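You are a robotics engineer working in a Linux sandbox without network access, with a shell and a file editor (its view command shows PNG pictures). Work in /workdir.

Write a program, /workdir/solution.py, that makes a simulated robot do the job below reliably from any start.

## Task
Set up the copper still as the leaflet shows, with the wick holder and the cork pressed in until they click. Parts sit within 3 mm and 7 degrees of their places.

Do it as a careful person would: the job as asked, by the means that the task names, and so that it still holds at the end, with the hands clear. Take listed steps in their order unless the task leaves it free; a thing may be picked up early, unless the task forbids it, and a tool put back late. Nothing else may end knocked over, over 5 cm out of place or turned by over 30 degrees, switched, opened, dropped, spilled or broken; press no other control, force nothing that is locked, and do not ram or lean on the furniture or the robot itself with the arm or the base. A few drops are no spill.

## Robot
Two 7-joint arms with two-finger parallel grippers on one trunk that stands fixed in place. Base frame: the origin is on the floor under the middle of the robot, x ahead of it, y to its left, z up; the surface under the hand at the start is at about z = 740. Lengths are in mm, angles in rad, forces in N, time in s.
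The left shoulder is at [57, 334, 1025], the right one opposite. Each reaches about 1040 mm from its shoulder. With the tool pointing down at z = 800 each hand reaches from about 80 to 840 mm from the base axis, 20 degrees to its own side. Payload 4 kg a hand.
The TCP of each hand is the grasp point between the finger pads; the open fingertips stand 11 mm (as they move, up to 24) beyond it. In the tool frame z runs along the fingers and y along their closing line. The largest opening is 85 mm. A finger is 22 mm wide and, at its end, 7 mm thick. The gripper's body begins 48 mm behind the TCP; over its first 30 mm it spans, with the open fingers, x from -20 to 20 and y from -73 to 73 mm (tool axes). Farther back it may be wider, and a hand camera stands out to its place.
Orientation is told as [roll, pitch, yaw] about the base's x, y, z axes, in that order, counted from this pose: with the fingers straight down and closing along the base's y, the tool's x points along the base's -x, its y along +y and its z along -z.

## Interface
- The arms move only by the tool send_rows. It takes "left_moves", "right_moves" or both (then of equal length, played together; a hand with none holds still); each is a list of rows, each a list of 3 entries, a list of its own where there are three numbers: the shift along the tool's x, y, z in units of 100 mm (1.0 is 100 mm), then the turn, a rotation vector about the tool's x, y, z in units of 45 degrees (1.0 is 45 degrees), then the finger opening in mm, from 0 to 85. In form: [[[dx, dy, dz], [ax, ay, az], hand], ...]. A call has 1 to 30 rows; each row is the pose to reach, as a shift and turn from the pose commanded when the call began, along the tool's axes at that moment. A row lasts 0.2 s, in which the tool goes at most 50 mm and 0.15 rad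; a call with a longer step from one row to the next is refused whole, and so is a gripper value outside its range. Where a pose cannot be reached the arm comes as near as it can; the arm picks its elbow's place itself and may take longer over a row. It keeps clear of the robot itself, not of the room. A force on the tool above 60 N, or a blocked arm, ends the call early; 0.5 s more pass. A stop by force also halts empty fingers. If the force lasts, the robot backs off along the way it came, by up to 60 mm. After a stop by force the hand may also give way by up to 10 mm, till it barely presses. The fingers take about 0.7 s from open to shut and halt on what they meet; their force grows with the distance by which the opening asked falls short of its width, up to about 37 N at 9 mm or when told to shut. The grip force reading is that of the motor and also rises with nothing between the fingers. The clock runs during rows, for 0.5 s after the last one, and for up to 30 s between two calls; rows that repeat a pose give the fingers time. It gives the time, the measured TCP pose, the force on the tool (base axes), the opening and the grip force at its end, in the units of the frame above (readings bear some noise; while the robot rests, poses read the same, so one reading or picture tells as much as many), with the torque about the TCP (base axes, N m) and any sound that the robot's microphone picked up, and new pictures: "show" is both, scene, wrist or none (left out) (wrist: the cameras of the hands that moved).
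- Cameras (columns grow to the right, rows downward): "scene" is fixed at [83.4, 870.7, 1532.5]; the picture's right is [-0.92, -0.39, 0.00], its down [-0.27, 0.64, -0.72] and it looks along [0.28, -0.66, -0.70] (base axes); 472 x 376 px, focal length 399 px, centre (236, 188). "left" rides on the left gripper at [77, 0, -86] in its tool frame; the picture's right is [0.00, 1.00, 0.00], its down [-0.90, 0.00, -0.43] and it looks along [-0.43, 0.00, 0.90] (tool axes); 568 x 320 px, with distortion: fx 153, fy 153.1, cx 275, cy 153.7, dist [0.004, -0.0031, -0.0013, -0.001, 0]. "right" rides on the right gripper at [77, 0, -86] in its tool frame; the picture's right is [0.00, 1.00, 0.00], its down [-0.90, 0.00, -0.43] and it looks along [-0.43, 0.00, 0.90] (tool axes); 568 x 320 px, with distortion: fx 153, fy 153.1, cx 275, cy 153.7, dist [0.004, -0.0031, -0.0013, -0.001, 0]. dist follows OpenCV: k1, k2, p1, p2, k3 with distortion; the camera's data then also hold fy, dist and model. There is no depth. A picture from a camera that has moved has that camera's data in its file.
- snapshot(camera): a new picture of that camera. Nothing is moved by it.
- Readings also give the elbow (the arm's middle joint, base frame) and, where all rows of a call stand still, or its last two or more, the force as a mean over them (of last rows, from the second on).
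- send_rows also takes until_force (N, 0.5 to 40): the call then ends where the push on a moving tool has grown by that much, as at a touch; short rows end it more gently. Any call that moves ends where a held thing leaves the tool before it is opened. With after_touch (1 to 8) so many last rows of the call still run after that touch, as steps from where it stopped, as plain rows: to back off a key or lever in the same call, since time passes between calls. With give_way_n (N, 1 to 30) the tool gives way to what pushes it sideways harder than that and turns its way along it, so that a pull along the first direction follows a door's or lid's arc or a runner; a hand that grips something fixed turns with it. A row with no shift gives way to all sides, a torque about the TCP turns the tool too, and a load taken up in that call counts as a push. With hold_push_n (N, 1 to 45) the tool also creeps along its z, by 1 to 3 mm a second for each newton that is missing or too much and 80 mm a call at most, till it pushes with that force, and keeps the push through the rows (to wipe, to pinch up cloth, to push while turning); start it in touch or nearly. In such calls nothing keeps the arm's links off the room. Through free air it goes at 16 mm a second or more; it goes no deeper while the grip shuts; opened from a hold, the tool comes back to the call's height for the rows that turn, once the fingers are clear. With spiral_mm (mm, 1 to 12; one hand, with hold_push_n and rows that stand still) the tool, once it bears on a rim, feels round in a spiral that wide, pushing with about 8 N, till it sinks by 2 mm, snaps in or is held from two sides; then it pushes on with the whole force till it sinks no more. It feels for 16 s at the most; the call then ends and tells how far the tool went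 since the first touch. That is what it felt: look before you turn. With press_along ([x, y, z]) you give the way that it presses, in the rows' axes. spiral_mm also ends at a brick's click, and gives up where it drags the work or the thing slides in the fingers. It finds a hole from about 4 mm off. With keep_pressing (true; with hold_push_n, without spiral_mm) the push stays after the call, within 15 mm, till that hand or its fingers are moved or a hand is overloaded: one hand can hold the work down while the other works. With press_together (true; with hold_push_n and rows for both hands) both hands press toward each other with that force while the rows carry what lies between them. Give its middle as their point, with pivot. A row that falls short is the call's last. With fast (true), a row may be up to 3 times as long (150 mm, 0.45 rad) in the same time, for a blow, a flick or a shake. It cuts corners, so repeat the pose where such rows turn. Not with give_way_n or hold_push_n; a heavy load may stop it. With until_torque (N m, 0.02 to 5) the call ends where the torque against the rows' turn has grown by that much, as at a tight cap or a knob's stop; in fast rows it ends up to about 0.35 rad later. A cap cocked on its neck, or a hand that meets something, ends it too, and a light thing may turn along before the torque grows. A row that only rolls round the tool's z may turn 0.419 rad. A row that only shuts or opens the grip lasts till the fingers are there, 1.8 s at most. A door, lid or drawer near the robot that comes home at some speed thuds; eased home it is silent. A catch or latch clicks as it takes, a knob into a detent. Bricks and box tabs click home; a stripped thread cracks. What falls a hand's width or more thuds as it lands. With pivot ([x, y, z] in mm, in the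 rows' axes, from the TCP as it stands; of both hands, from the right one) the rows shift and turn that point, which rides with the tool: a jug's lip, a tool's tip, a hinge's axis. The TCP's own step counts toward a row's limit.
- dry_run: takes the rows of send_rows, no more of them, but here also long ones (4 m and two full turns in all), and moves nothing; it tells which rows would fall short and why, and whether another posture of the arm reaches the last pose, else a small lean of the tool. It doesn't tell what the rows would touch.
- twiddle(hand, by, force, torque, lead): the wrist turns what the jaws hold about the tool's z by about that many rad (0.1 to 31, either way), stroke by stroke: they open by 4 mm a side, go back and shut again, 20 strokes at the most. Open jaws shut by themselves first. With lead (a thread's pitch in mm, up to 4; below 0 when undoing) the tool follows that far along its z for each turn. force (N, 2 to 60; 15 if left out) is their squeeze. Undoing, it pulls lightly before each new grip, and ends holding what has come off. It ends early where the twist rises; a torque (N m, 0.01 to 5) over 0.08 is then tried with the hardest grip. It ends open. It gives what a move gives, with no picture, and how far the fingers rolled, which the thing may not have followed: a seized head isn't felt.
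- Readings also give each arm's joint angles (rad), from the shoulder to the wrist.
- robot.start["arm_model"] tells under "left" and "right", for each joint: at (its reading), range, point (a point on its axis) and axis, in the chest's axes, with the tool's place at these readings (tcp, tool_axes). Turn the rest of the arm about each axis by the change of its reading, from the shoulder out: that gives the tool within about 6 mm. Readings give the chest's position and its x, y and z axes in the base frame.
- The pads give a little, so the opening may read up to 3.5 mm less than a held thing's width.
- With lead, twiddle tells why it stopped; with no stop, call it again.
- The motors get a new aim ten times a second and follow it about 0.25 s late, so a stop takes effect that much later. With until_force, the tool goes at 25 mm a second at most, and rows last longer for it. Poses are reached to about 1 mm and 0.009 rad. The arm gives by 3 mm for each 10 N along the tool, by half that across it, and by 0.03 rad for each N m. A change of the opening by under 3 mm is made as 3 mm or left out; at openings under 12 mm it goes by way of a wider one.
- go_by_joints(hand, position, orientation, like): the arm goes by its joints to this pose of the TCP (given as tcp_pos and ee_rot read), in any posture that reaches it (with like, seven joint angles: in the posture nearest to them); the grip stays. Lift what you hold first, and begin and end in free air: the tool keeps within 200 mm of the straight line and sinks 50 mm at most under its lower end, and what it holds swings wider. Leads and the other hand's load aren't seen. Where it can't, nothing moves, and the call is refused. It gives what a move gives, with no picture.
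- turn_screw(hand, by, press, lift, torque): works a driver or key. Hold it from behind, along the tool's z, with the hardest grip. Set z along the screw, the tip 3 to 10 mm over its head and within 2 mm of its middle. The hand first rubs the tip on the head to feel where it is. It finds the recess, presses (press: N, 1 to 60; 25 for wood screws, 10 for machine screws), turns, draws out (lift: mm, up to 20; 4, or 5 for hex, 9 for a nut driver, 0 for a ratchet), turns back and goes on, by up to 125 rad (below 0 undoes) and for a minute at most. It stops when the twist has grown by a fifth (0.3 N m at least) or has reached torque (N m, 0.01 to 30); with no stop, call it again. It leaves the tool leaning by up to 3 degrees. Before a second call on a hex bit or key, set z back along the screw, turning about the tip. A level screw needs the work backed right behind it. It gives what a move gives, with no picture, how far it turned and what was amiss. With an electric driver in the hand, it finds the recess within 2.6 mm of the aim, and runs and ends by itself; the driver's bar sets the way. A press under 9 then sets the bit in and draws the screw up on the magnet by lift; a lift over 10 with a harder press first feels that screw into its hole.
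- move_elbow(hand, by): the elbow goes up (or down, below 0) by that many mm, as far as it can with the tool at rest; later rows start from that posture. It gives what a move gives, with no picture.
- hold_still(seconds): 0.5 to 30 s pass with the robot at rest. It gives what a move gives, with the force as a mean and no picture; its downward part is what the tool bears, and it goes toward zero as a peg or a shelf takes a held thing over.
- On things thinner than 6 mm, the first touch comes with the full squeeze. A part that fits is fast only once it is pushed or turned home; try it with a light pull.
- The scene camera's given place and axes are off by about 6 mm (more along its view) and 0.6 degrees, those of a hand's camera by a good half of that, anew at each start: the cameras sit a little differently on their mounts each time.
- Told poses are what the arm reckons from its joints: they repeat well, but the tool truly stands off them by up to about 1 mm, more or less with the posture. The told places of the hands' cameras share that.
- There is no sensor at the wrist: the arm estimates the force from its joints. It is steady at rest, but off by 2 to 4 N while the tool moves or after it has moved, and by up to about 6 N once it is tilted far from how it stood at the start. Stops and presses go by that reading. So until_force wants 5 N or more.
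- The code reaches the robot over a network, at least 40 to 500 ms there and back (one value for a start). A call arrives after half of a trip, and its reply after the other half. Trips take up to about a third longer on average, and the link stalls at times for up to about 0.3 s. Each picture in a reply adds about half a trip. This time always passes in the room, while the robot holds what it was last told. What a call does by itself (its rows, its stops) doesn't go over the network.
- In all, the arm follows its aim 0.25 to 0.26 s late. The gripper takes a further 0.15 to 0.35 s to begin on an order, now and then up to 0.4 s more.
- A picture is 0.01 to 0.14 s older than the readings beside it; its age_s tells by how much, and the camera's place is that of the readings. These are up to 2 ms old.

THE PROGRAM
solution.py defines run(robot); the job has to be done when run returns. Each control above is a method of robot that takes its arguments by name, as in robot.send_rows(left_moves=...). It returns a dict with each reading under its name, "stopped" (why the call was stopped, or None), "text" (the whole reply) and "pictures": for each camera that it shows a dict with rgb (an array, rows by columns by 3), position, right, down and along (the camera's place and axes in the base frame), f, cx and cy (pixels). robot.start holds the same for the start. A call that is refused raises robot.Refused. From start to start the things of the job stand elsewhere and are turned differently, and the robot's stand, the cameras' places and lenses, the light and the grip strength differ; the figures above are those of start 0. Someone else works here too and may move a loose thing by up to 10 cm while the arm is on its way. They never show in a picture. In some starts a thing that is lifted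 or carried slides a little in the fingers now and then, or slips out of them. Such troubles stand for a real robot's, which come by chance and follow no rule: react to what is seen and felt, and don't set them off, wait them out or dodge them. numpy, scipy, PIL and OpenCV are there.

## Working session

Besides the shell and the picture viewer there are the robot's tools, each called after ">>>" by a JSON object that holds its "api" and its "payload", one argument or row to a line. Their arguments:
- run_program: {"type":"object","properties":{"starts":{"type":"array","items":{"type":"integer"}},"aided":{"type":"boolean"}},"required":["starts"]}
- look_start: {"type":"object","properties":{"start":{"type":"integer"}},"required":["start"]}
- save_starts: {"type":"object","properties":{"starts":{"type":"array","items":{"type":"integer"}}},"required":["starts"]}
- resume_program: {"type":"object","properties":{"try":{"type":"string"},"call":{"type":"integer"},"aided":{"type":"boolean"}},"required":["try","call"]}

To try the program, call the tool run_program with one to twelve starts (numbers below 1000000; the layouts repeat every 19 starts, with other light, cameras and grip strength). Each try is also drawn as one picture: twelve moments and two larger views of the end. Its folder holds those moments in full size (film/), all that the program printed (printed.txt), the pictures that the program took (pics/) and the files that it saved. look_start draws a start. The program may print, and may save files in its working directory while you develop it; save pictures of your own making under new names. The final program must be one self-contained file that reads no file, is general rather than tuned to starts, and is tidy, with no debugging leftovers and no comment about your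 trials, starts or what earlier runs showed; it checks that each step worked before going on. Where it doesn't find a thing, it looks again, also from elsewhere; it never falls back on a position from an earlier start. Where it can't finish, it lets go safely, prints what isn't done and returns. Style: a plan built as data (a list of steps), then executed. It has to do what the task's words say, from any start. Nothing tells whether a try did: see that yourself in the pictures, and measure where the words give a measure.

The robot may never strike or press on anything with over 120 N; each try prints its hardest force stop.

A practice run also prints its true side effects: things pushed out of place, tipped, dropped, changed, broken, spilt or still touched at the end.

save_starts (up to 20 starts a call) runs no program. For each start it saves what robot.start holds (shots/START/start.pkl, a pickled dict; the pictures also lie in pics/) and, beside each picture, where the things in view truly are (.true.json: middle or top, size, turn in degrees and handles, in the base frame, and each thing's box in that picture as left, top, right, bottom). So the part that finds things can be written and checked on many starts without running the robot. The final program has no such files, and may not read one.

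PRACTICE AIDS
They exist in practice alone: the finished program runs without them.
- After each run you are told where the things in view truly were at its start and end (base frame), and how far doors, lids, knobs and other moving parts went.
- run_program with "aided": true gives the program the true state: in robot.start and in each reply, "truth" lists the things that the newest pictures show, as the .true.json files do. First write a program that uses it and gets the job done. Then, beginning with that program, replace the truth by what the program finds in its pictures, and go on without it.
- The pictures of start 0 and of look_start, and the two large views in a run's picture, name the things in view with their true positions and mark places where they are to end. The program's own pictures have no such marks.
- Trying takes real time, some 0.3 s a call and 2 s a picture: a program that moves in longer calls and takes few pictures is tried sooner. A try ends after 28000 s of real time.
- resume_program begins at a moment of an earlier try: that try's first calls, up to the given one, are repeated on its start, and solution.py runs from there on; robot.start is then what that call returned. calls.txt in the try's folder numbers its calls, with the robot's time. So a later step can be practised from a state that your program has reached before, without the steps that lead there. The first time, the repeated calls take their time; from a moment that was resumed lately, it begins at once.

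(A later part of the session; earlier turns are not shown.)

```bash
cd /workdir && cat src/40_find.py src/50_room.py
```

```text
# ---------------------------------------------------------------- finding things by their colours

# Per material: mean and spread of brightness, redness and blueness (logarithmic, against the table's green).
TINTS = [(GREEN, (-0.15, 0.00, 0.00), (0.55, 0.06, 0.06)),
         (WOOD, (0.42, 0.54, -0.08), (0.30, 0.06, 0.06)),
         (WOOD, (0.70, 0.51, -0.17), (0.22, 0.07, 0.05)),
         (COPPER, (0.15, 0.93, -0.35), (0.55, 0.15, 0.13)),
         (COPPER, (-0.75, 1.60, -0.25), (0.50, 0.45, 0.25)),
         (BRASS, (0.25, 0.54, -0.65), (0.55, 0.12, 0.28)),
         (IRON, (-0.75, 0.27, 0.18), (0.40, 0.09, 0.08)),
         (STEEL, (0.62, 0.31, 0.21), (0.35, 0.06, 0.06)),
         (WHITE, (1.38, 0.33, 0.26), (0.27, 0.06, 0.06)),
         (BLUE, (-0.40, -0.06, 1.10), (0.50, 0.16, 0.32)),
         (PURPLE, (0.05, 0.45, 0.73), (0.35, 0.08, 0.17)),
         (HOLE, (-1.50, 0.45, -0.25), (0.45, 0.50, 0.60))]
ALIKE = [(WOOD, COPPER, BRASS), (STEEL, WHITE), (BLUE, PURPLE, IRON)]      # too much so to be told apart in small spots


def materials_in(shot):
    """For each pixel, how much it looks like each material (0 to 255)."""
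    logs = np.log(shot.rgb.astype(np.float32) + 6)
    red, green, blue = np.moveaxis(logs, -1, 0)
    table = (green - red > 0.12) & (green - blue > 0.08) & ~shot.blind
    logs -= np.median(logs[table if table.sum() > 200 else ~shot.blind], axis=0)
    tint = logs @ np.array([[1 / 3, 1, 0], [1 / 3, -1, -1], [1 / 3, 0, 1]], np.float32)
    tint[shot.rgb.min(2) > 243] = (1.15, 0.33, 0.25)      # glare
    likeness = np.zeros((*green.shape, HOLE + 1), np.float32)
    for material, mean, spread in TINTS:
        away = (tint - np.float32(mean)) / np.float32(spread)
        likeness[..., material] += (1 + np.einsum("ijk,ijk->ij", away, away) / 4) ** -3
    likeness /= likeness.sum(2, keepdims=True) + 0.01
    likeness[..., COPPER] += 0.5 * likeness[..., HOLE]
    likeness[..., [STEEL, WHITE]] += 0.5 * likeness[..., [WHITE, STEEL]]
    return (255 * likeness).astype(np.uint8)


@lru_cache(maxsize=None)
def top_view(shape, rest):
    """Points on what shows of a resting shape from above and on the table round it,
    with their materials and their shares in the whole."""
    rest = np.reshape(rest, (4, 4))
    cloud = carry(rest, shape.points)
    low, high = cloud.min(0)[:2], cloud.max(0)[:2]
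    step = max(1.0, (high - low).max() / 150)
    rim = int(np.ceil(max(6.0, shape.reach / 12) / step))
    ticks = [np.arange(a - step * (rim + 1), b + step * (rim + 2), step) for a, b in zip(low, high)]
    grid = np.stack(np.meshgrid(*ticks, [0.0], indexing="ij"), -1).reshape(-1, 3)
    eye = np.array([*(low + high) / 2, 2e4])
    rays = unit(grid - eye)
    distance, faces = shape.cast(carry(inverse(rest), eye), rays @ rest[:3, :3])
    material = shape.materials[faces]
    solid = (material >= 0).reshape(len(ticks[0]), -1).astype(np.uint8)
    gaps = cv2.distanceTransform(1 - solid, cv2.DIST_L2, 3).ravel()
    grid[material >= 0] = (eye + rays * np.where(material >= 0, distance, 0)[:, None])[material >= 0]
    material[(gaps > rim / 3) & (gaps <= rim)] = GREEN
    chosen, shares = [], []
    for m in np.unique(material[material >= 0]):
        every = np.flatnonzero(material == m)
        some = np.random.default_rng(0).permutation(every)[:90]
        chosen += list(some)
        shares += [(1 if m == GREEN else len(every) / solid.sum()) / len(some)] * len(some)
    return grid[chosen], material[chosen], np.array(shares)


def wooden_and_other(things):
    """The things that a part may lie on as on the table, and the rest."""
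    return [thing for thing in things if thing.shape.wooden], [thing for thing in things if not thing.shape.wooden]


def slide(shape, place, shots, span, hiders=()):
    """Shifts a shape over the table, by the span at most, to where the pictures' colours suit it best:
    its own within its outline, the ground's round it.  Returns how well they do (up to 1) and the pose."""
    ticks = np.linspace(-span, span, 11 if span else 1)
    shifts = np.stack(np.meshgrid(ticks, ticks, [0.0]), -1).reshape(-1, 1, 3)
    sums, weights = np.outer((0, 5.0), np.ones(len(shifts))), np.full((2, len(shifts)), 8.0)
    wooden, other = wooden_and_other(hiders)
    for shot in shots:
        wood = shot.cover([thing.body.points[::9] for thing in wooden], 0)
        flat = shot.project(carry(place, shape.points[::5]))
        low, high = np.clip([flat.min(0), flat.max(0)], -100, 700)
        step = max(np.sqrt(np.prod(high - low + 1)) / 19, 1)
        rim = 1.4 * step + 3
        grid = np.stack(np.meshgrid(*[np.arange(a - rim, b + rim + 1, step) for a, b in zip(low, high)]), -1)
        rays = shot.rays(grid.reshape(-1, 2))
        distance, faces = shape.cast(carry(inverse(place), shot.eye), rays @ place[:3, :3])
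        solid, material = faces >= 0, shape.materials[faces]
        gaps = step * cv2.distanceTransform((~solid).reshape(grid.shape[:2]).astype(np.uint8), cv2.DIST_L2, 3).ravel()
        points = shot.eye + rays * np.where(solid, distance, np.linalg.norm(carry(place, shape.middle) - shot.eye))[:, None]
        clear = ~hidden(points, shot.eye, wooden)
        clear &= ~hidden(np.where(solid[:, None], points, shot.eye + 2000 * rays), shot.eye, other)
        clear &= (material != STEEL) | ~mirrors_table(
            rays @ place[:3, :3], shape.normals(carry(inverse(place), points), faces), place[2, :3])
        own = np.setdiff1d(material, (-1, HOLE))
        for k, chosen in enumerate((clear & solid, clear & (gaps > 2.2) & (gaps < rim))):
            pixels = shot.project(points[chosen] + shifts)
            seen = shot.sees(pixels)
            u, v = np.moveaxis(np.round(pixels).astype(int) * seen[..., None], -1, 0)
            shown = shot.materials[v, u] / np.float32(255)
            shown[..., GREEN] += wood[v, u] * shown[..., WOOD]
            shown[..., WOOD] *= ~wood[v, u]
            if k:
                suits = 0.6 * shown[..., GREEN] + 0.4 * (1 - shown[..., own].max(2, initial=0))
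            else:
                suits = 0.4 * (1 - shown[..., GREEN]) + 0.6 * shown[:, np.arange(chosen.sum()), material[chosen]]
            sums[k], weights[k] = sums[k] + (suits * seen).sum(1), weights[k] + seen.sum(1)
    scores = (sums / weights).sum(0) - 1
    return scores.max(), shifted(place, shifts[scores.argmax(), 0])


def standing_out(shot, shape, rays, known):
    """For each ray: whether the picture can tell a shape from what is known to lie there,
    how plainly it shows the shape, and how far off the known thing is."""
    pixels, own = shot.project(shot.eye + 100 * rays), np.setdiff1d(shape.materials, (-1, HOLE))
    depths, behind = backdrop(shot.eye, rays, known)
    ground = np.isin(behind, (GREEN, WOOD))
    alike = [HOLE, *(material for kin in ALIKE if np.isin(kin, own).any() for material in kin)]
    clear = shot.sees(pixels) & (ground | ~np.isin(behind, alike))
    shown = shot.materials[tuple(np.round(pixels).astype(int).T[::-1] * clear)] / 255
    shown[behind == WOOD, GREEN], shown[behind == WOOD, WOOD] = shown[behind == WOOD][:, [GREEN, WOOD]].sum(1), 0
    return clear, (1.2 * shown[:, own].sum(1) + ground * (0.3 - 0.7 * shown[:, GREEN])).clip(0, 1), depths


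def coincidence(shape, place, shots, hiders):
    """How far a shape's silhouette coincides with what stands out round it (up to 1)."""
    both, either, offsets = 0.0, 1.0, shape.points[::5] - shape.centre
    for shot in shots:
        around = shot.cover([carry(place, shape.centre + 1.2 * np.vstack([offsets, -offsets]))], 3) & ~shot.blind
        v, u = np.nonzero(around)
        v, u = [index[::1 + len(v) // 2000] for index in (v, u)]
        rays = shot.rays(np.c_[u, v])
        clear, plain, depths = standing_out(shot, shape, rays, hiders)
        solid = shape.cast(carry(inverse(place), shot.eye), rays @ place[:3, :3])[0] < depths + 1.5
        other = np.where(np.isinf(depths), shot.materials[v, u, GREEN] < 60, plain > 0.5)
        both, either = both + (solid & other & clear).sum(), either + ((solid | other) & clear).sum()
    return both / either


def leaflet_in(shots, place):
    """Moves the leaflet from a rough place to where its foot borders best on the table's green;
    returns how well it does (up to 1) and the pose."""
    rim = np.array([(0, y, 0) for y in range(-200, 201, 20)] + [(x, y, 0) for x in range(10, 101, 10) for y in (-210, 210)])
    inward = np.where(rim[:, :1] > 0, -rim * (0, 1 / 210, 0), (1, 0, 0))
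    pairs = np.array([rim - 6 * inward, rim + 6 * inward]) @ place[:3, :3].T
    best, span = np.zeros(3), np.array([60, 100, 0.24])
    for share in (1, 1 / 6):
        moves = best + share * span * np.array(list(itertools.product(np.linspace(-1, 1, 15), repeat=3)))
        points = pairs[:, None] @ Rotation.from_rotvec(-moves * UP).as_matrix() + (place[:3, 3] + moves * (1, 1, 0))[:, None]
        sums, weights = 0.0, 0.2
        for shot in shots:
            pixels = shot.project(points)
            seen = shot.sees(pixels).all(0)
            u, v = np.moveaxis(np.round(pixels).astype(int), -1, 0) * seen
            outside, inside = shot.materials[v, u, GREEN] / 255
            sums, weights = sums + seen * (outside - inside), weights + seen
        scores = (sums / weights).mean(1) - 0.04 * np.linalg.norm(moves / span, axis=1)
        best = moves[scores.argmax()]
    return scores.max(), moved(place, (*best[:2], 0, 0, 0, best[2]), place[:3, 3])


def agreement(shot, shape, places):
    """How well a picture's edges and colours agree with a held shape at each of these places,
    of which the first is the expected one."""
    flat = shot.project(np.vstack([carry(place, shape.points[::9]) for place in places[::3]]))
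    low, high = np.clip([flat.min(0) - 2, flat.max(0) + 2], 0, shot.size)
    step = max(np.sqrt(np.prod(high - low + 1)) / 45, 1)
    grid = np.stack(np.meshgrid(*[np.arange(a, b, step) for a, b in zip(low, high)]), -1).reshape(-1, 2)
    grid = grid[shot.sees(grid)]
    rays, shown, sums = shot.rays(grid), shot.materials[tuple(np.round(grid).astype(int).T[::-1])] / 255, []
    for place in places:
        eye = carry(inverse(place), shot.eye)
        step = max(1.5 * np.linalg.norm(eye - shape.middle) / shot.lens[0, 0], shape.reach / 40)
        points, ways, plain = shape.outline(eye, place[2, :3], step)
        pixels = shot.project(carry(place, points))
        u, v = unit(shot.project(carry(place, points + 0.1 * ways)) - pixels).T
        edges = (sample(shot.grain, pixels[None])[0] * np.c_[v * v - u * u, -2 * u * v]).sum(1)
        weights = shot.sees(pixels) * np.maximum(plain, 0.5) * (0.1 + np.abs(u))
        faces = shape.cast(eye, rays @ place[:3, :3])[1]
        solid = faces >= 0
        colours = shown[solid, shape.materials[faces[solid]]] - 2 * shown[solid, GREEN]
        sums.append(((edges - 0.1) @ weights, (colours - 0.15).sum(), weights.sum() + 3, solid.sum() + 10))
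    sums = np.array(sums)
    return (sums[:, :2] / sums[0, 2:]).sum(1)


def slip_of(shot, shape, place, pivot, pull):
    """The pose of a held shape if a picture shows that it has slid between the pads, along an earlier
    pull or straight down, or that its weight has swung it about the pivot; else None."""
    centre, axis = carry(place, pivot), shot.tool[:3, 1]
    lever = np.linalg.norm(shape.points - pivot, axis=1).max()
    ways = [unit(way - axis * (axis @ way)) for way in np.linspace(pull, -UP, 1 + int(3 * abs(1 + pull[2]) ** 0.5))]
    tried = [(0.0, shifted(place, way * by)) for way in ways for by in (0, -1, 1, -2, 2, 3)]
    tried += [(0.05, shifted(place, way * by)) for way in ways for by in range(4, 15)]
    if np.linalg.norm(np.cross(carry(place, shape.centre) - centre, axis)) > 20:
        tried += [(0.3, moved(place, np.r_[0, 0, 0, axis * sign * by], centre)) for sign in (-1, 1)
                  for by in np.arange(4.5 / min(lever, 40), 0.5 + lever / 150, min(0.06, 2 / lever))]
    doubts, places = zip(*tried)
    scores = agreement(shot, shape, places) - doubts
    best = scores.argmax()
    note("slip", round(scores[np.array(doubts) > 0].max() - scores[np.array(doubts) == 0].max(), 2), (inverse(place) @ places[best])[:3, 3], np.degrees(turn_vector(places[best][:3, :3] @ place[:3, :3].T) @ axis).round()) if doubts[best] else 0  # DEV
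    return places[best] if doubts[best] else None


def seat_in_fingers(shot, shape, place, pivot, wide):
    """The pose of a held shape, corrected by a picture.  The pads align a slim one but for how far they
    have yielded to one side; a wide one may also sit askew between them."""
    frame = pose(carry(place, pivot), shot.tool[:3, :3])
    if not wide:
        seen = fit(shape, place, [shot], (0.2, 1, 0.2, 0.005, 0.005, 0.005), (), (2, 1.5, 1, 1), frame)[0]
        return shifted(place, frame[:3, 1] * carry(inverse(frame) @ seen, pivot)[1])
    tried = []
    for x, swing, twist in itertools.product((0, -2.5, 2.5), (0, -0.12, 0.12), (0, -0.03, 0.03, -0.06, 0.06)):
        start = frame @ pose((x, 0, 0), turn((0, swing, twist))) @ inverse(frame) @ place
        seen, support = fit(shape, start, [shot], (1.5, 1, 0.3, 0.005, 0.012, 0.03), (), NARROW, frame)
        tried.append((support - 0.4 * abs(swing), seen))
    return max(tried, key=first)[1]


def best_views(shots, cloud, count):
    """The few pictures that show a cloud of points best: whole, from near and steeply."""
    def worth(shot):
        way = shot.eye - cloud.mean(0)
        return shot.sees(shot.project(cloud[::7])).mean() ** 3 * way[2] ** 2 / np.linalg.norm(way) ** 3
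    return sorted(shots, key=worth)[::-1][:count]


class Evidence:
    """Which material the pictures show at each cell of a stretch of the table, level by level.
    Steep and near views count most.  What known things cover in a picture doesn't count,
    but their bare wood counts as table."""

    def __init__(self, shots, low, high, cell, height, known=(), table=None):
        self.low, self.cell, self.rise = np.array(low, float), cell, 2.4 * cell
        self.counts = np.ceil((np.subtract(high, low)) / cell).astype(int)
        views, (wooden, other) = [], wooden_and_other(known)
        covered = [thing.body.points for thing in other]
        covered += [carry(thing.pose, Shape(lathe).points) for thing in wooden for lathe in thing.shape.lathes]
        for shot in shots:
            rays = shot.rays(np.stack(np.meshgrid(*map(np.arange, shot.size)), -1))
            steep, above = np.maximum(-rays[..., 2], 0.01), shot.eye[2] - TABLE
            weight = steep ** 8 * (300 / above) ** 2
            weight[shot.blind | shot.cover(covered, 1)] = 0
            materials, wood = shot.materials.copy(), shot.cover([thing.body.points for thing in wooden], 1)
            materials[wood, GREEN], materials[wood, WOOD] = materials[wood, GREEN] + materials[wood, WOOD], 0
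            if table is not None:      # the walls tell nothing
                lands = shot.eye[:2] + rays[..., :2] * (above / steep)[..., None]
                materials = materials * ((lands > table.min(0) + (-200, 9)) & (lands < table.max(0) - 9)).all(2)[..., None]
            views.append((shot, materials, weight.astype(np.float32)))
        self.levels = np.stack([self._level(views, TABLE + self.rise * k) for k in range(int(height / self.rise) + 2)])
        self.ground = np.ones(self.counts, bool) if table is None else self.inside(table)      # for a thing's middle
        for thing in other:
            self.rule_out(self.inside(thing.body.points))

    def _level(self, views, z):
        total = np.zeros((*self.counts, HOLE + 1), np.float32)
        weights = np.full(self.counts, 1e-4, np.float32)
        for shot, materials, weight in views:
            span = 2.4 * (shot.eye[2] - z) * np.array([[-1], [1]])
            start, end = np.clip((shot.eye[:2] + span - self.low) / self.cell, 0, self.counts).astype(int)
            if (end > start).all():
                x, y = self.low + start * self.cell
                warp = shot.matrix @ [[0, self.cell, x], [self.cell, 0, y], [0, 0, z], [0, 0, 1]]
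                seen, heft = [cv2.warpPerspective(image, warp, tuple(map(int, (end - start)[::-1])),
                                                  flags=cv2.WARP_INVERSE_MAP | cv2.INTER_LINEAR)
                              for image in (materials, weight)]
                window = tuple(map(slice, start, end))
                total[window] += seen * heft[..., None]
                weights[window] += heft
        shares = np.moveaxis(total / weights[..., None], -1, 0) * (100 / 255)
        shares[1:] -= 0.5 * shares[GREEN]
        return shares.astype(np.int8)

    def table(self):
        """The corners of the rectangle round the large green patches, or None."""
        mask = cv2.morphologyEx((self.levels[0, GREEN] > 50).astype(np.uint8), cv2.MORPH_OPEN, np.ones((3, 3)))
        _, labels, stats, _ = cv2.connectedComponentsWithStats(mask)
        if len(stats) < 2:
            return None
        areas = stats[1:, cv2.CC_STAT_AREA]
        cells = np.argwhere(np.isin(labels, 1 + np.flatnonzero(areas > areas.max() / 12)))
        return self.low + self.cell * cv2.boxPoints(cv2.minAreaRect(cells.astype(np.float32)))

    def inside(self, points):
        """The cells within the convex hull of these points of the room."""
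        cells = np.round((points[:, :2] - self.low) / self.cell).astype(np.int32)
        return cv2.fillConvexPoly(np.zeros(self.counts, np.uint8), cv2.convexHull(cells[:, ::-1].copy()), 1) > 0

    def rule_out(self, cells):
        """Nothing more is to be found in these cells."""
        self.levels[:, GREEN, cells] = 80
        self.levels[:, GREEN + 1:, cells] = -50
        self.ground[cells] = False

    def spots(self, count):
        """The middles of the few largest patches on the table that are not green and not yet explained."""
        other = self.levels[1:6, GREEN + 1:].clip(0).sum(1, dtype=np.int16).max(0) > 55
        mask = cv2.morphologyEx((other & self.ground).astype(np.uint8), cv2.MORPH_OPEN, np.ones((3, 3)))
        _, _, stats, middles = cv2.connectedComponentsWithStats(mask)
        width = np.minimum(stats[1:, cv2.CC_STAT_WIDTH], stats[1:, cv2.CC_STAT_HEIGHT])
        return [np.r_[self.low + self.cell * middles[1 + i, ::-1], TABLE + 15] for i in np.argsort(-width)[:count]]

    def matches(self, shape, rest, period, count):
        """The best few places of a shape that rests so, as (score up to 1, pose).
        period: the turn about the vertical after which it looks the same (0 for any)."""
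        points, materials, shares = top_view(shape, tuple(rest.ravel()))
        levels = np.clip(np.round(points[:, 2] / self.rise).astype(int), 0, len(self.levels) - 1)
        main = materials == np.bincount(materials, shares * np.where(materials == HOLE, 0.05, materials != GREEN)).argmax()
        crowd = [np.sort(np.linalg.norm(points[main] - p, axis=1))[:20].sum() for p in points[main]]
        anchor = np.flatnonzero(main)[np.argmin(crowd)]
        stride = 1 + int(shape.reach / 15 / self.cell)
        seeds = cv2.dilate((self.levels[levels[anchor], materials[anchor]] > 25).astype(np.uint8), np.ones((3, 3)))
        seeded = np.argwhere(seeds[::stride, ::stride]) * stride
        steps = np.array([self.counts[1], 1])
        planes = (levels * (HOLE + 1) + materials) * self.counts.prod()
        turns = max(1, int(period * shape.reach / (1.6 * self.cell * stride)))
        parts = np.float32(np.c_[materials == GREEN, materials != GREEN] * shares[:, None] / 100)
        found = []
        for yaw in np.arange(turns) * period / turns:
            offsets = (points - points[anchor]) @ turn(UP * yaw).T
            middle = np.round(offsets[materials != GREEN, :2].mean(0) / self.cell).astype(int)
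            cells = seeded[self.ground.take((seeded + middle) @ steps, mode="clip")]
            picks = (cells @ steps)[:, None] + planes + np.round(offsets[:, :2] / self.cell).astype(int) @ steps
            scores = (self.levels.take(picks, mode="clip") @ parts).clip(0).prod(1)
            origins = self.low + cells * self.cell - (turn(UP * yaw) @ points[anchor])[:2]
            found.append(np.c_[scores, origins, np.full(len(cells), yaw)][np.argsort(-scores)[:400]])
        found, best = np.vstack(found), []
        while len(found) and len(best) < count:
            score, x, y, yaw = found[found[:, 0].argmax()]
            best.append((score, pose((x, y, TABLE), yaw=yaw) @ rest))
            found = found[(np.hypot(*(found[:, 1:3] - (x, y)).T) > max(12, shape.reach / 3))
                          | (abs(wrap(found[:, 3] - yaw, period or 1)) > 0.7)]
        return best


# ---------------------------------------------------------------- the room

FAR = 30.0           # clearances are not told apart beyond this
TALLEST = 100.0      # no part stands higher on the table


class Trouble(Exception):
    """A step did not go as it should."""


class Refusal(Trouble):
    """The robot would not do as it was told."""


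class Obstacle:
    """Points to keep away from, by a margin more than from others."""

    def __init__(self, points, margin=0.0):
        self.points, self.margin = np.asarray(points, np.float32), margin
        self.low, self.high = self.points.min(0) - margin, self.points.max(0) + margin

    def near(self, low, high):
        return (self.low < high + FAR).all() and (self.high > low - FAR).all()


class Thing:
    """A shape at its place in the room."""

    def __init__(self, name, shape, place, margin=0.0):
        self.name, self.shape, self.margin = name, shape, margin
        self.put(place)

    def put(self, place):
        self.pose, self.middle = place, carry(place, self.shape.middle)
        self.body = Obstacle(carry(place, self.shape.points), self.margin)


def box_clearance(boxes, points):
    """The least distance from boxes to points, below 0 where a point is inside one."""
    points = points[((points > boxes[:, 0].min(0) - FAR) & (points < boxes[:, 1].max(0) + FAR)).all(1)]
    if not len(points):
        return FAR
    outside = [np.abs(points[:, k, None] - boxes[:, :, k].mean(1)) - np.ptp(boxes[:, :, k], axis=1) / 2
               for k in range(3)]
    return np.maximum(np.maximum(outside[0], outside[1]), outside[2]).min()


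class Room:
    """The table, the walls to its right and behind it, and the things on it that are not in a hand."""

    def __init__(self, table):
        self.table, self.things = table, {}
        self.missing = {}             # the things that are to be looked for, and where they were last
        self.floor = TABLE + 280      # all that has not been found yet is taken to be lower than this
        sides = [(a + b) / 2 for a, b in zip(table, np.roll(table, 1, axis=0))]
        outward = unit(sides - table.mean(0))
        self.walls = [(outward[i], outward[i] @ sides[i]) for i in (outward[:, 1].argmin(), outward[:, 0].argmax())]

    def add(self, thing):
        self.things[thing.name] = thing
        self.missing.pop(thing.name, None)

    def lose(self, thing):
        self.things.pop(thing.name, None)
        self.missing[thing.name] = thing.middle
        self.floor = max(self.floor, TABLE + min(2 * thing.shape.reach, TALLEST))

    def bodies(self, skip=()):
        return [thing.body for thing in self.things.values() if thing not in skip]

    def wall_clearance(self, points):
        sill = np.where(points[:, 2] > TABLE + 230, 28, 8)
        return min((offset - points[:, :2] @ normal - sill).min() for normal, offset in self.walls)

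    def clearance(self, tool, boxes, obstacles, floor):
        """How far boxes that ride with the tool stay from the walls and these obstacles, and thrice
        how far from the floor's height."""
        points = carry(tool, corners(boxes).reshape(-1, 3))
        low, high, back = points.min(0), points.max(0), inverse(tool).astype(np.float32)
        least = min(FAR, 3 * (low[2] - floor), self.wall_clearance(points))
        for obstacle in obstacles:
            if least > 0 and obstacle.near(low, high):
                local = obstacle.points @ back[:3, :3].T + back[:3, 3]
                grown = np.float32(boxes + [[-obstacle.margin], [obstacle.margin]])
                least = min(least, box_clearance(grown, local))
        return least

    def arm_clearance(self, spine, obstacles, radius=52.0):
        """The same for an arm that runs through these points."""
        least = min(FAR, self.wall_clearance(spine) - radius)
        for start, end in zip(spine, spine[1:]):
            low, high, along = np.minimum(start, end) - radius, np.maximum(start, end) + radius, end - start
            for obstacle in obstacles:
                if obstacle.near(low, high):
                    offsets = obstacle.points - start
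                    offsets -= np.outer(np.clip(offsets @ along / (along @ along), 0, 1), along)
                    least = min(least, np.sqrt((offsets ** 2).sum(1).min()) - radius - obstacle.margin)
        return least
```

```bash
cd /workdir && cat src/65_search.py src/70_survey.py
```

```text
# ---------------------------------------------------------------- telling the parts apart

ON_TABLE = np.array([1, 1, 0, 0, 0, 0])
TURNING = np.array([0, 0, 0, 0, 0, 1])
FAINT, LIKELY, SURE, PLAIN = 0.22, 0.33, 0.45, 0.68      # qualities of a match


def home_in(kind, place, shots, hiders, leans=False):
    """From a rough place of a part that rests, or else leans, to the true one; returns the quality (up to 1) and the pose."""
    shape, turns = kind.shape, kind.period_at(place) > 0
    shots = best_views(shots, carry(place, shape.points), 3)
    suits, place = slide(shape, place, shots, 6 + shape.reach / 4, hiders)
    if suits < 0.15:
        return 0.0, place
    if turns:
        centre = carry(place, shape.centre)
        place = max((slide(shape, moved(place, TURNING * yaw * min(0.3, 12 / shape.reach), centre), shots, 5, hiders)
                     for yaw in (-1, -0.5, 0, 0.5, 1)), key=first)[1]
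    slack = 4 * ON_TABLE + 0.15 * TURNING * turns + leans * np.array([0, 0, 6, 0.2, 0.2, 0])
    place, support = fit(shape, place, shots, slack, hiders, (4, 3) * leans + (2.5, 2, 1.5, 1, 1))
    return (support + slide(shape, place, shots, 0, hiders)[0]) / 2, place


def fit_widely(shape, place, shots, hiders, turns, span):
    """Fits a shape to pictures, the first from above.  As like edges lie side by side, it also starts from turns
    and from shifts by up to the span.  Returns the pose, at the height that it had, and the share of edges that fit."""
    middle = carry(place, shape.middle)

    def tried(start):
        found, support = fit(shape, start, shots, (3, 3, 2, 0, 0, 0.1 * turns), hiders)
        ray = carry(found, shape.middle) - shots[0].eye      # a picture tells the way to a thing better than how far it is
        level = shifted(found, ray / ray[2] * (place - found)[2, 3])
        far = np.linalg.norm(carry(level, shape.middle) - middle)
        return support + 0.3 * slide(shape, found, shots, 0, hiders)[0] - 0.06 * far / span, level, support

    ring = [np.array([np.cos(a), np.sin(a), 0, 0, 0, 0]) for a in np.arange(6) * np.pi / 3]
    twists = [TURNING * yaw * min(0.2, 9 / shape.reach) for yaw in (-3, -2, -1, 1, 2, 3) if turns]
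    best = tried(place)
    for motions in ([span * way for way in ring], twists, [span / 2 * way for way in ring], twists[2:4]):
        start = best[1]
        best = max([best, *(tried(moved(start, motion, carry(start, shape.centre))) for motion in motions)], key=first)
    return best[1:]


def grounds_at(spot, reach, things):
    """The heights that a part of this reach may lie on with its centre at a spot: the table's or a wooden block's."""
    for thing in wooden_and_other(things)[0]:
        block, local = thing.shape.blocks[0], carry(inverse(thing.pose), spot)
        outside = np.maximum(block.low - local, local - block.high)[:2].max()
        if outside < reach / 2:
            return [TABLE + block.high[2]] + [TABLE] * bool(outside > 0)
    return [TABLE]


def poses_at(kind, rests, spot, shots, hiders, count=3):
    """The few ways of resting with its centre near a spot that suit the pictures best."""
    shots, tried = best_views(shots, spot + kind.shape.points - kind.shape.centre, 2), []
    for rest, ground in itertools.product(rests, grounds_at(spot, kind.shape.reach, hiders)):
        for yaw in np.arange(0, kind.period_at(rest) + 0.01, min(0.55, 20 / kind.shape.reach)):
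            place = pose(yaw=yaw) @ rest
            place[:3, 3] += np.r_[(spot - carry(place, kind.shape.centre))[:2], ground]
            tried.append(slide(kind.shape, place, shots, 6 + kind.shape.reach / 3, hiders))
            if len(tried) > 3 and max(tried, key=first)[0] < 0:
                break
    return [place for _, place in sorted(tried, key=first)[-count:]]


def guesses_for(name, kind, evidence, shots, hiders, anyhow=False):
    """Places where a part may be, in one of its usual rests or else anyhow, as (quality, thing)."""
    places, rests = [], kind.rests if anyhow else kind.usual
    for rest in rests:
        places += [place for score, place in evidence.matches(kind.shape, rest, kind.period_at(rest), 3) if score > 0.04]
    spots = []
    for centre in [carry(place, kind.shape.centre) for place in places] + evidence.spots(2 + anyhow):
        if all(np.linalg.norm((centre - spot)[:2]) > max(12, kind.shape.reach / 2) for spot in spots):
            spots.append(centre)
    if anyhow or kind.shape.reach < 40 and len(rests) > 1:
        places += [place for spot in spots for place in poses_at(kind, rests, spot, shots, hiders)]
    else:
        places += [moved(place, TURNING * np.pi, carry(place, kind.shape.centre))
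                   for place in places if kind.period_at(place) > THIRD]
    fits = [home_in(kind, place, shots, hiders) for place in places]
    guesses = [(quality, Thing(name, kind.shape, place)) for quality, place in fits if quality > (FAINT if anyhow else LIKELY)]
    taken = wooden_and_other(hiders)[1] if anyhow else hiders
    return [guess for guess in guesses if not any(overlap(guess[1], other) for other in taken)]


class Silhouettes:
    """What stands out in a shape's colours round a spot, on a coarse grid for each picture, to try many poses on."""

    def __init__(self, shape, spot, shots, hiders):
        self.shape, self.spot, self.views = shape, spot, []
        self.points = np.random.default_rng(0).permutation(np.c_[shape.points, np.ones(len(shape.points))])[:500].T
        cell = max(np.sqrt(len(shape.points) / 110), 1.2)
        self.side = side = int((2.4 * shape.reach + 24) / cell)
        grid = np.stack(np.meshgrid(*[(np.arange(2 * side) + 0.5) / 2] * 2, [1.0]), -1).reshape(-1, 3)
        for shot in shots:
            way, scale = unit(spot - shot.eye), np.linalg.norm(spot - shot.eye) / cell
            lens = np.array([[scale, 0, side / 2], [0, scale, side / 2], [0, 0, 1]]) @ [*across(way), way]
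            rays = unit(grid @ np.linalg.inv(lens).T)
            clear, plain, depths = standing_out(shot, shape, rays, hiders)
            shares = np.c_[clear * plain, clear].reshape(side, 2, side, 2, 2).mean((1, 3))
            shares[[0, -1]] = shares[:, [0, -1]] = 0
            depths = (depths * (rays @ way)).reshape(side, 2, side, 2).max((1, 3)).ravel() + 1.5
            self.views.append((lens @ np.c_[np.eye(3), -shot.eye], np.float32(shares.reshape(-1, 2)), np.float32(depths)))

    def scores(self, places):
        """For each pose, how far the shape's silhouettes coincide with what stands out."""
        both, either = 0.0, 1.0
        for matrix, shares, depths in self.views:
            flat = np.float32(matrix @ places) @ np.float32(self.points)
            u, v = np.moveaxis((flat[:, :2] / flat[:, 2:]).astype(np.int32).clip(0, self.side - 1), 1, 0)
            covered = np.zeros((len(places), len(shares)), np.float32)
            cells = v * self.side + u
            np.put_along_axis(covered, cells * (flat[:, 2] < depths[cells]), 1, 1)
            shared, solid = (covered @ shares).T
            both, either = both + shared, either + solid + shares[:, 0].sum() - shared
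        return both / either

    def search(self, starts, count, litter=8):
        """The few poses that coincide best, bred by ever smaller changes from some starts and many chance ones."""
        chance, centre = np.random.default_rng(0), self.shape.centre
        places = np.array([*starts, *(pose(self.spot - r @ centre, r) for r in Rotation.random(240, 0).as_matrix())])
        for size in np.geomspace(1, 0.06, 24):
            tried = np.repeat(places, litter, 0)
            changes = size * chance.normal(size=(len(tried), 6)) * chance.uniform(0.2, 1, (len(tried), 1))
            changes[::litter] = 0
            centres = tried[:, :3] @ np.r_[centre, 1] + changes[:, :3] * (4 + self.shape.reach / 8)
            tried[:, :3, :3] = Rotation.from_rotvec(0.45 * changes[:, 3:]).as_matrix() @ tried[:, :3, :3]
            tried[:, :3, 3] = centres - tried[:, :3, :3] @ centre
            tried[:, 2, 3] += (TABLE - (tried[:, 2] @ self.points).min(1)).clip(0)
            scores = self.scores(tried).reshape(-1, litter)
            best = np.argsort(-scores.max(1))[:max(int(0.88 * len(scores)), 12)]
            places = tried[litter * best + scores[best].argmax(1)]
        return places[:count]


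def lie_of(kind, places, shots, hiders):
    """How a part lies that close views show at about the first of these places, as (quality, pose)."""
    def ranked(starts, leans=False):
        fits = [home_in(kind, start, shots, hiders, leans) for start in starts]
        return sorted((((2 * quality + coincidence(kind.shape, place, shots, hiders)) / 3, place)
                       for quality, place in fits), key=first, reverse=True)

    spot = carry(places[0], kind.shape.centre)
    found = ranked([*places, *(place for rest in kind.rests for place in poses_at(kind, [rest], spot, shots, hiders, 2))])
    found = ranked([moved(place, TURNING * yaw, carry(place, kind.shape.centre))
                    for _, place in found[:4] for yaw in (0, np.pi)])[0]
    if found[0] < PLAIN:
        silhouettes = Silhouettes(kind.shape, carry(found[1], kind.shape.centre), shots, hiders)
        leaning = ranked([found[1], places[0], *silhouettes.search([found[1], *places], 5)], True)[0]
        note("leaning", round(found[0], 2), round(leaning[0], 2))  # DEV
        if leaning[0] > found[0] + 0.045:
            found = leaning
    if kind.reversible and tilt_of(found[1]) > np.pi / 2:
        return found[0], found[1] @ moved(np.eye(4), (0, 0, 0, 0, np.pi, 0), kind.shape.middle * UP)
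    return found


def overlap(one, other):
    """Whether the middle of the smaller of two things lies within the larger one, seen from above."""
    small, large = sorted((one, other), key=lambda thing: thing.shape.reach)
    hull = cv2.convexHull(np.ascontiguousarray(large.body.points[:, :2]))
    return cv2.pointPolygonTest(hull, tuple(map(float, small.middle[:2])), True) > -2 - 1.5 * large.margin


def identify(kinds, evidence, shots, known):
    """Finds parts of these named kinds one by one, the surest first; returns them as (quality, thing)."""
    found, guesses, known = [], {}, list(known)
    while True:
        missing = [name for name in kinds if all(name != thing.name for _, thing in found)]
        for name in missing:
            if name not in guesses:
                guesses[name] = guesses_for(name, kinds[name], evidence, shots, known)
        if not any(guesses[name] for name in missing):
            return found
        found.append(max((guess for name in missing for guess in guesses[name]), key=first))
        known.append(found[-1][1])
        known[-1].q = (found[-1][0], sorted([(round(g[0], 2), g[1].name) for n in missing for g in guesses[n] if overlap(g[1], known[-1]) and (g[1].name != known[-1].name or g[1].pose[:3, 2] @ known[-1].pose[:3, 2] < 0.9 or 'rack' in g[1].name and g[1].pose[:3, 0] @ known[-1].pose[:3, 0] < 0.9)])[-1:])  # DEV
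        evidence.rule_out(evidence.inside(known[-1].body.points))
        guesses = {name: [guess for guess in guesses[name] if not overlap(guess[1], known[-1])] for name in missing}
        if max((guess[0] for rest in guesses.values() for guess in rest), default=0) < SURE + 0.1:
            guesses = {name: rest for name, rest in guesses.items() if rest and max(rest, key=first)[0] > SURE}


def gone_from(shot, thing, hiders):
    """Whether a picture has a good view of a thing's place and does not show it there."""
    points, way = carry(thing.pose, thing.shape.points[::7]), shot.eye - thing.middle
    if np.linalg.norm(way) > 200 + 5 * thing.shape.reach or unit(way)[2] < 0.6:
        return False
    if (shot.sees(shot.project(points)) & ~hidden(points, shot.eye, hiders)).mean() < 0.7:
        return False
    return slide(thing.shape, thing.pose, [shot], 5, hiders)[0] < 0.05


# ---------------------------------------------------------------- getting to know the table

def board_in(evidence, shots):
    """Of the board's likeliest places the one where its edges fit best, as (quality, pose)."""
    found = [(0.0, None)]
    for score, place in evidence.matches(BOARD, np.eye(4), WHOLE, 4):
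        place, support = fit(BOARD, place, shots, 15 * ON_TABLE + 0.1 * TURNING, spreads=(4, 3, 2, 1.5, 1))
        found.append((score + support, place))
    return max(found, key=first)


class Crew:
    """Both hands, and what is known of the room."""

    def __init__(self, robot):
        self.link = Link(robot)
        self.hands = [Hand(self.link, "left"), Hand(self.link, "right")]
        self.hands[0].other, self.hands[1].other = self.hands[::-1]
        self.room = None
        self.fitted = []           # the parts that sit on the board
        self.unracked = set()      # those that have left their racks
        self.doubted = set()       # those that have been given up for lost before
        self.haunts = {}           # for a part, the holes that it may have fallen into
        self.chance = np.random.default_rng(0)

    def others(self, thing):
        return [other for other in self.room.things.values() if other is not thing]

    def nearest(self, point):
        return sorted(self.hands, key=lambda hand: np.linalg.norm(point[:2] - hand.chain.shoulder[:2]))

    def overview(self):
        """Finds the table, the leaflet and the board from high above."""
        shots = [hand.look() for hand in self.hands]
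        for hand in self.hands:
            hand.settle_elbow(hand.home)
            shots.append(hand.look())
        for slant in (0.6, 0.9, 0.3):
            self.know_table(Evidence(shots, (0, -1000), (1400, 1100), 6, 0).table())
            middle = self.room.table.mean(0)
            for hand in self.hands:
                shots.append(hand.look_at(np.r_[middle + (120, 130 * hand.side), TABLE + 60], 450, slant, -0.4 * hand.side))
            evidence = Evidence(shots, (0, -1000), (1400, 1100), 6, 110)
            self.know_table(evidence.table())
            evidence.rule_out(~evidence.inside(self.room.table))
            feet = evidence.matches(LEAFLET_FOOT, pose(yaw=-0.7) @ LEAFLET_REST, 1.4, 14)
            upright, leaflet = max((leaflet_in(shots, place) for _, place in feet), key=first, default=(0.0, None))
            flat, board = board_in(evidence, shots)
            note("overview", self.room.table.min(0).round(), self.room.table.max(0).round(), round(upright, 2), leaflet[:2, 3].round(), round(flat, 2), board[:2, 3].round(), round(np.degrees(yaw_of(board))))  # DEV
            if upright > 0.37 and flat > 0.55:
                self.room.add(Thing("leaflet", LEAFLET, leaflet, 8))
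                self.room.add(Thing("board", BOARD, board))
                self.room.floor = TABLE + TALLEST
                return
        raise Trouble("the board or the leaflet is not to be seen")

    def know_table(self, table):
        if table is None:
            raise Trouble("the table is not to be seen")
        self.room = Room(table)
        for hand in self.hands:
            hand.room = self.room

    def move_board(self, place):
        """The board is at this place, and with it all that sits on it."""
        board, place = self.room.things["board"], pose((*place[:2, 3], TABLE), yaw=yaw_of(place))
        for thing in (self.room.things[name] for name in self.fitted):
            thing.put(place @ inverse(board.pose) @ thing.pose)
        board.put(place)

    def find_board(self, hand):
        """Finds the board anew, from high above."""
        board = self.room.things["board"]
        shots = [hand.look_at(board.middle, 420, slant) for slant in (0.0, 0.5)]
        evidence = Evidence(shots, board.middle[:2] - 330, board.middle[:2] + 330, 6, 110)
        quality, place = board_in(evidence, shots)
        note("seek", "board", round(quality, 2), place[:2, 3] - board.pose[:2, 3]) if place is not None else 0  # DEV
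        if quality < 0.55:
            raise Trouble("the board is not to be seen")
        self.move_board(place @ pose(yaw=np.pi * (place[:3, 0] @ board.pose[:3, 0] < 0)))

    def calibrate(self, hand):
        """Corrects how the hand's camera sits, by views of the board from several sides."""
        board = self.room.things["board"]
        for more in (0, 0.3, -0.3):
            bearing = np.arctan2(*(board.middle - hand.chain.shoulder)[1::-1]) + more
            shots = [hand.look_at(board.middle, 210, slant, bearing + hand.side * yaw)
                     for yaw, slant in ((0.6, 0.7), (1.6, 0.15), (3.0, 0.0), (4.4, 0.3), (5.5, 0.55))]
            fits = []
            for flip in (0, np.pi):
                hand.mount.fix = np.eye(4)
                place, support = fit(BOARD, board.pose @ pose(yaw=flip), shots, 10 * ON_TABLE + 0.05 * TURNING,
                                     mount=hand.mount, spreads=(9, 7, 6, 5, 4, 3, 2, 1.5, 1, 1, 0.7))
                fits.append((support, place, hand.mount.fix))
            support, place, hand.mount.fix = max(fits, key=first)
            note("calibrate", [round(f[0], 2) for f in fits], place[:2, 3].round(1), hand.mount.fix[:3, 3].round(1), np.degrees(turn_vector(hand.mount.fix[:3, :3])).round(2))  # DEV
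            if support > 0.5:
                self.move_board(place)
                return shots
            hand.mount.fix = np.eye(4)
            self.find_board(hand)
        raise Trouble(f"the {hand.name} camera's views of the board do not agree")

    def scan(self, hand, scatter=0.0):
        """Pictures from above of the hand's half of the table, from places that are scattered by so much."""
        low, high = self.room.table.min(0), self.room.table.max(0)
        leaflet, shots = self.room.things["leaflet"], []
        for column, y in enumerate((low[1] + high[1]) / 2 + hand.side * np.array([95, 290, 485])):
            for x in (low[0] + np.array([90, 275, 460]))[::1 if column % 2 else -1]:
                target = np.r_[(x, y) + self.chance.uniform(-scatter, scatter, 2), TABLE + 20]
                behind, beside, _ = carry(inverse(pose(leaflet.pose[:3, 3], yaw=yaw_of(leaflet.pose))), target)
                if abs(beside) < 210 and behind > -40:
                    target[0] -= behind + 40
                shots.append(hand.look_at(target, 235))
        return shots

    def recognise(self, shots, anyhow, low=(0, -2000), high=(2000, 2000)):
        """Enters those of the missing things that these pictures show within a stretch of the table:
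        in their usual rests, or else lying anyhow, which takes a close look."""
        room, known = self.room, self.room.things.values()
        quality, place = leaflet_in(shots, room.things["leaflet"].pose)
        note("leaflet", round(quality, 2), (place - room.things["leaflet"].pose)[:2, 3], round(np.degrees(turn_vector(place[:3, :3] @ room.things["leaflet"].pose[:3, :3].T)[2]), 1))  # DEV
        if quality > 0.25:
            room.things["leaflet"].put(place)
        evidence = Evidence(shots, np.maximum(low, room.table.min(0) - (50, 0)), np.minimum(high, room.table.max(0)),
                            2.5, TALLEST, known, room.table)
        if not anyhow:
            evidence.rule_out(evidence.inside(room.things["board"].body.points))
        racks = {name: racked(name, self.unracked) for name in room.missing if name in RACKS}
        for _, whole in identify(racks, evidence, shots, known):
            rack, parts = RACKS[whole.name]
            room.add(Thing(whole.name, rack, whole.pose))
            for name in sorted(parts.keys() - self.unracked):
                room.add(Thing(name, KINDS[name].shape, whole.pose @ pose(parts[name])))
        loose = {name: KINDS[name] for name in room.missing if name in KINDS}
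        if not anyhow:
            for _, thing in identify(loose, evidence, shots, known):
                room.add(thing)
            return
        guesses, tried = [], []
        for name, kind in loose.items():
            guesses += guesses_for(name, kind, evidence, shots, known, True)
            fits = [home_in(kind, place, shots, known) for place in self.haunts.get(name, ())]
            guesses += [(quality, Thing(name, kind.shape, place)) for quality, place in fits if quality > LIKELY]
        for _, thing in sorted(guesses, key=first, reverse=True):
            settled = [other for other in tried if other.name == thing.name or other in known]
            if thing.name in room.missing and len(tried) < 3 * len(loose) and not any(overlap(thing, o) for o in settled):
                note("seek", thing.name, round(_, 2), thing.middle, np.degrees(tilt_of(thing.pose)).round())  # DEV
                tried.append(thing)
                with contextlib.suppress(Trouble):
                    self.examine(thing)

    def examine(self, thing):
        """Looks at a part from close by and from several sides to tell how it lies."""
        hand, kind = self.nearest(thing.middle)[0], KINDS[thing.name]
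        bearing = np.arctan2(*(thing.middle - hand.chain.shoulder)[1::-1]) + self.chance.uniform(-0.4, 0.4)
        shots = [hand.look_at(thing.middle, 110 + thing.shape.reach, slant, bearing + hand.side * yaw)
                 for slant, yaw in ((0.65, 0.7), (0.0, 2.0), (0.65, 3.6))]
        haunts = [place for place in self.haunts.get(thing.name, ())
                  if np.linalg.norm(carry(place, thing.shape.middle) - thing.middle) < thing.shape.reach]
        quality, place = lie_of(kind, [thing.pose, *haunts], shots, self.others(thing))
        note("examine", thing.name, round(quality, 2), carry(place, thing.shape.middle), "moved", carry(place, thing.shape.middle) - thing.middle, "tilt", np.degrees([tilt_of(thing.pose), tilt_of(place), np.arccos(min(1, place[:3, 2] @ thing.pose[:3, 2]))]).round(), show=[(thing.name, place)], shots=3, before=thing.pose)  # DEV
        if quality < SURE - 0.04 or overlap(Thing(thing.name, thing.shape, place), self.room.things["leaflet"]):
            self.room.lose(thing)
            raise Trouble(f"the {thing.name} is not where it seemed to be")
        thing.put(place)
        self.room.add(thing)

    def rack_of(self, name):
        """The name of the rack that a part still stands in, or else its own."""
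        return next((rack for rack, (_, parts) in RACKS.items() if name in parts.keys() - self.unracked), name)

    def lose(self, thing):
        """Gives a thing up for lost; the first time, together with the rack that it stands in."""
        if thing.name in self.doubted:
            self.unracked.add(thing.name)
        self.doubted.add(thing.name)
        whole = self.room.things.get(self.rack_of(thing.name), thing)
        for name in [name for name in self.room.things if self.rack_of(name) == whole.name]:
            del self.room.things[name]
        self.room.lose(whole)

    def take_stock(self, shots):
        """Gives up for lost what one of these pictures shows not to be in its place on the table."""
        for name in [name for name in [*RACKS, *LOOSE] if name not in [*self.fitted, *self.doubted]]:
            thing = self.room.things.get(name)
            if thing and any(gone_from(shot, thing, self.others(thing)) for shot in shots):
                self.lose(thing)

    def seek(self):
        """Looks for the missing things: round where they were, then all over the table."""
        room = self.room
        for name, around in list(room.missing.items()):
            if around is None or name not in room.missing:
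                continue
            hand, bearing = self.nearest(around)[0], self.chance.uniform(0, WHOLE)
            offsets = [(0, 0, 0), *(turn(UP * bearing) @ offset for offset in thirds(80))]
            shots = [hand.look_at(np.r_[(around + offset)[:2], TABLE + 20], 235) for offset in offsets]
            self.take_stock(shots)
            self.recognise(shots, True, around[:2] - 220, around[:2] + 220)
        for scatter in (30, 60):
            if room.missing:
                self.recognise([shot for hand in self.hands for shot in self.scan(hand, scatter)], True)
        note("TROUBLE", "not found", *room.missing) if room.missing else 0  # DEV
        room.missing, room.floor = {}, TABLE + 15

    def survey(self):
        """Finds all that is on the table."""
        self.overview()
        shots = [shot for hand in self.hands[::-1] for shot in self.calibrate(hand) + self.scan(hand)]
        self.room.missing = dict.fromkeys([*RACKS, *LOOSE])
        self.recognise(shots, False)
        self.take_stock(shots)
```

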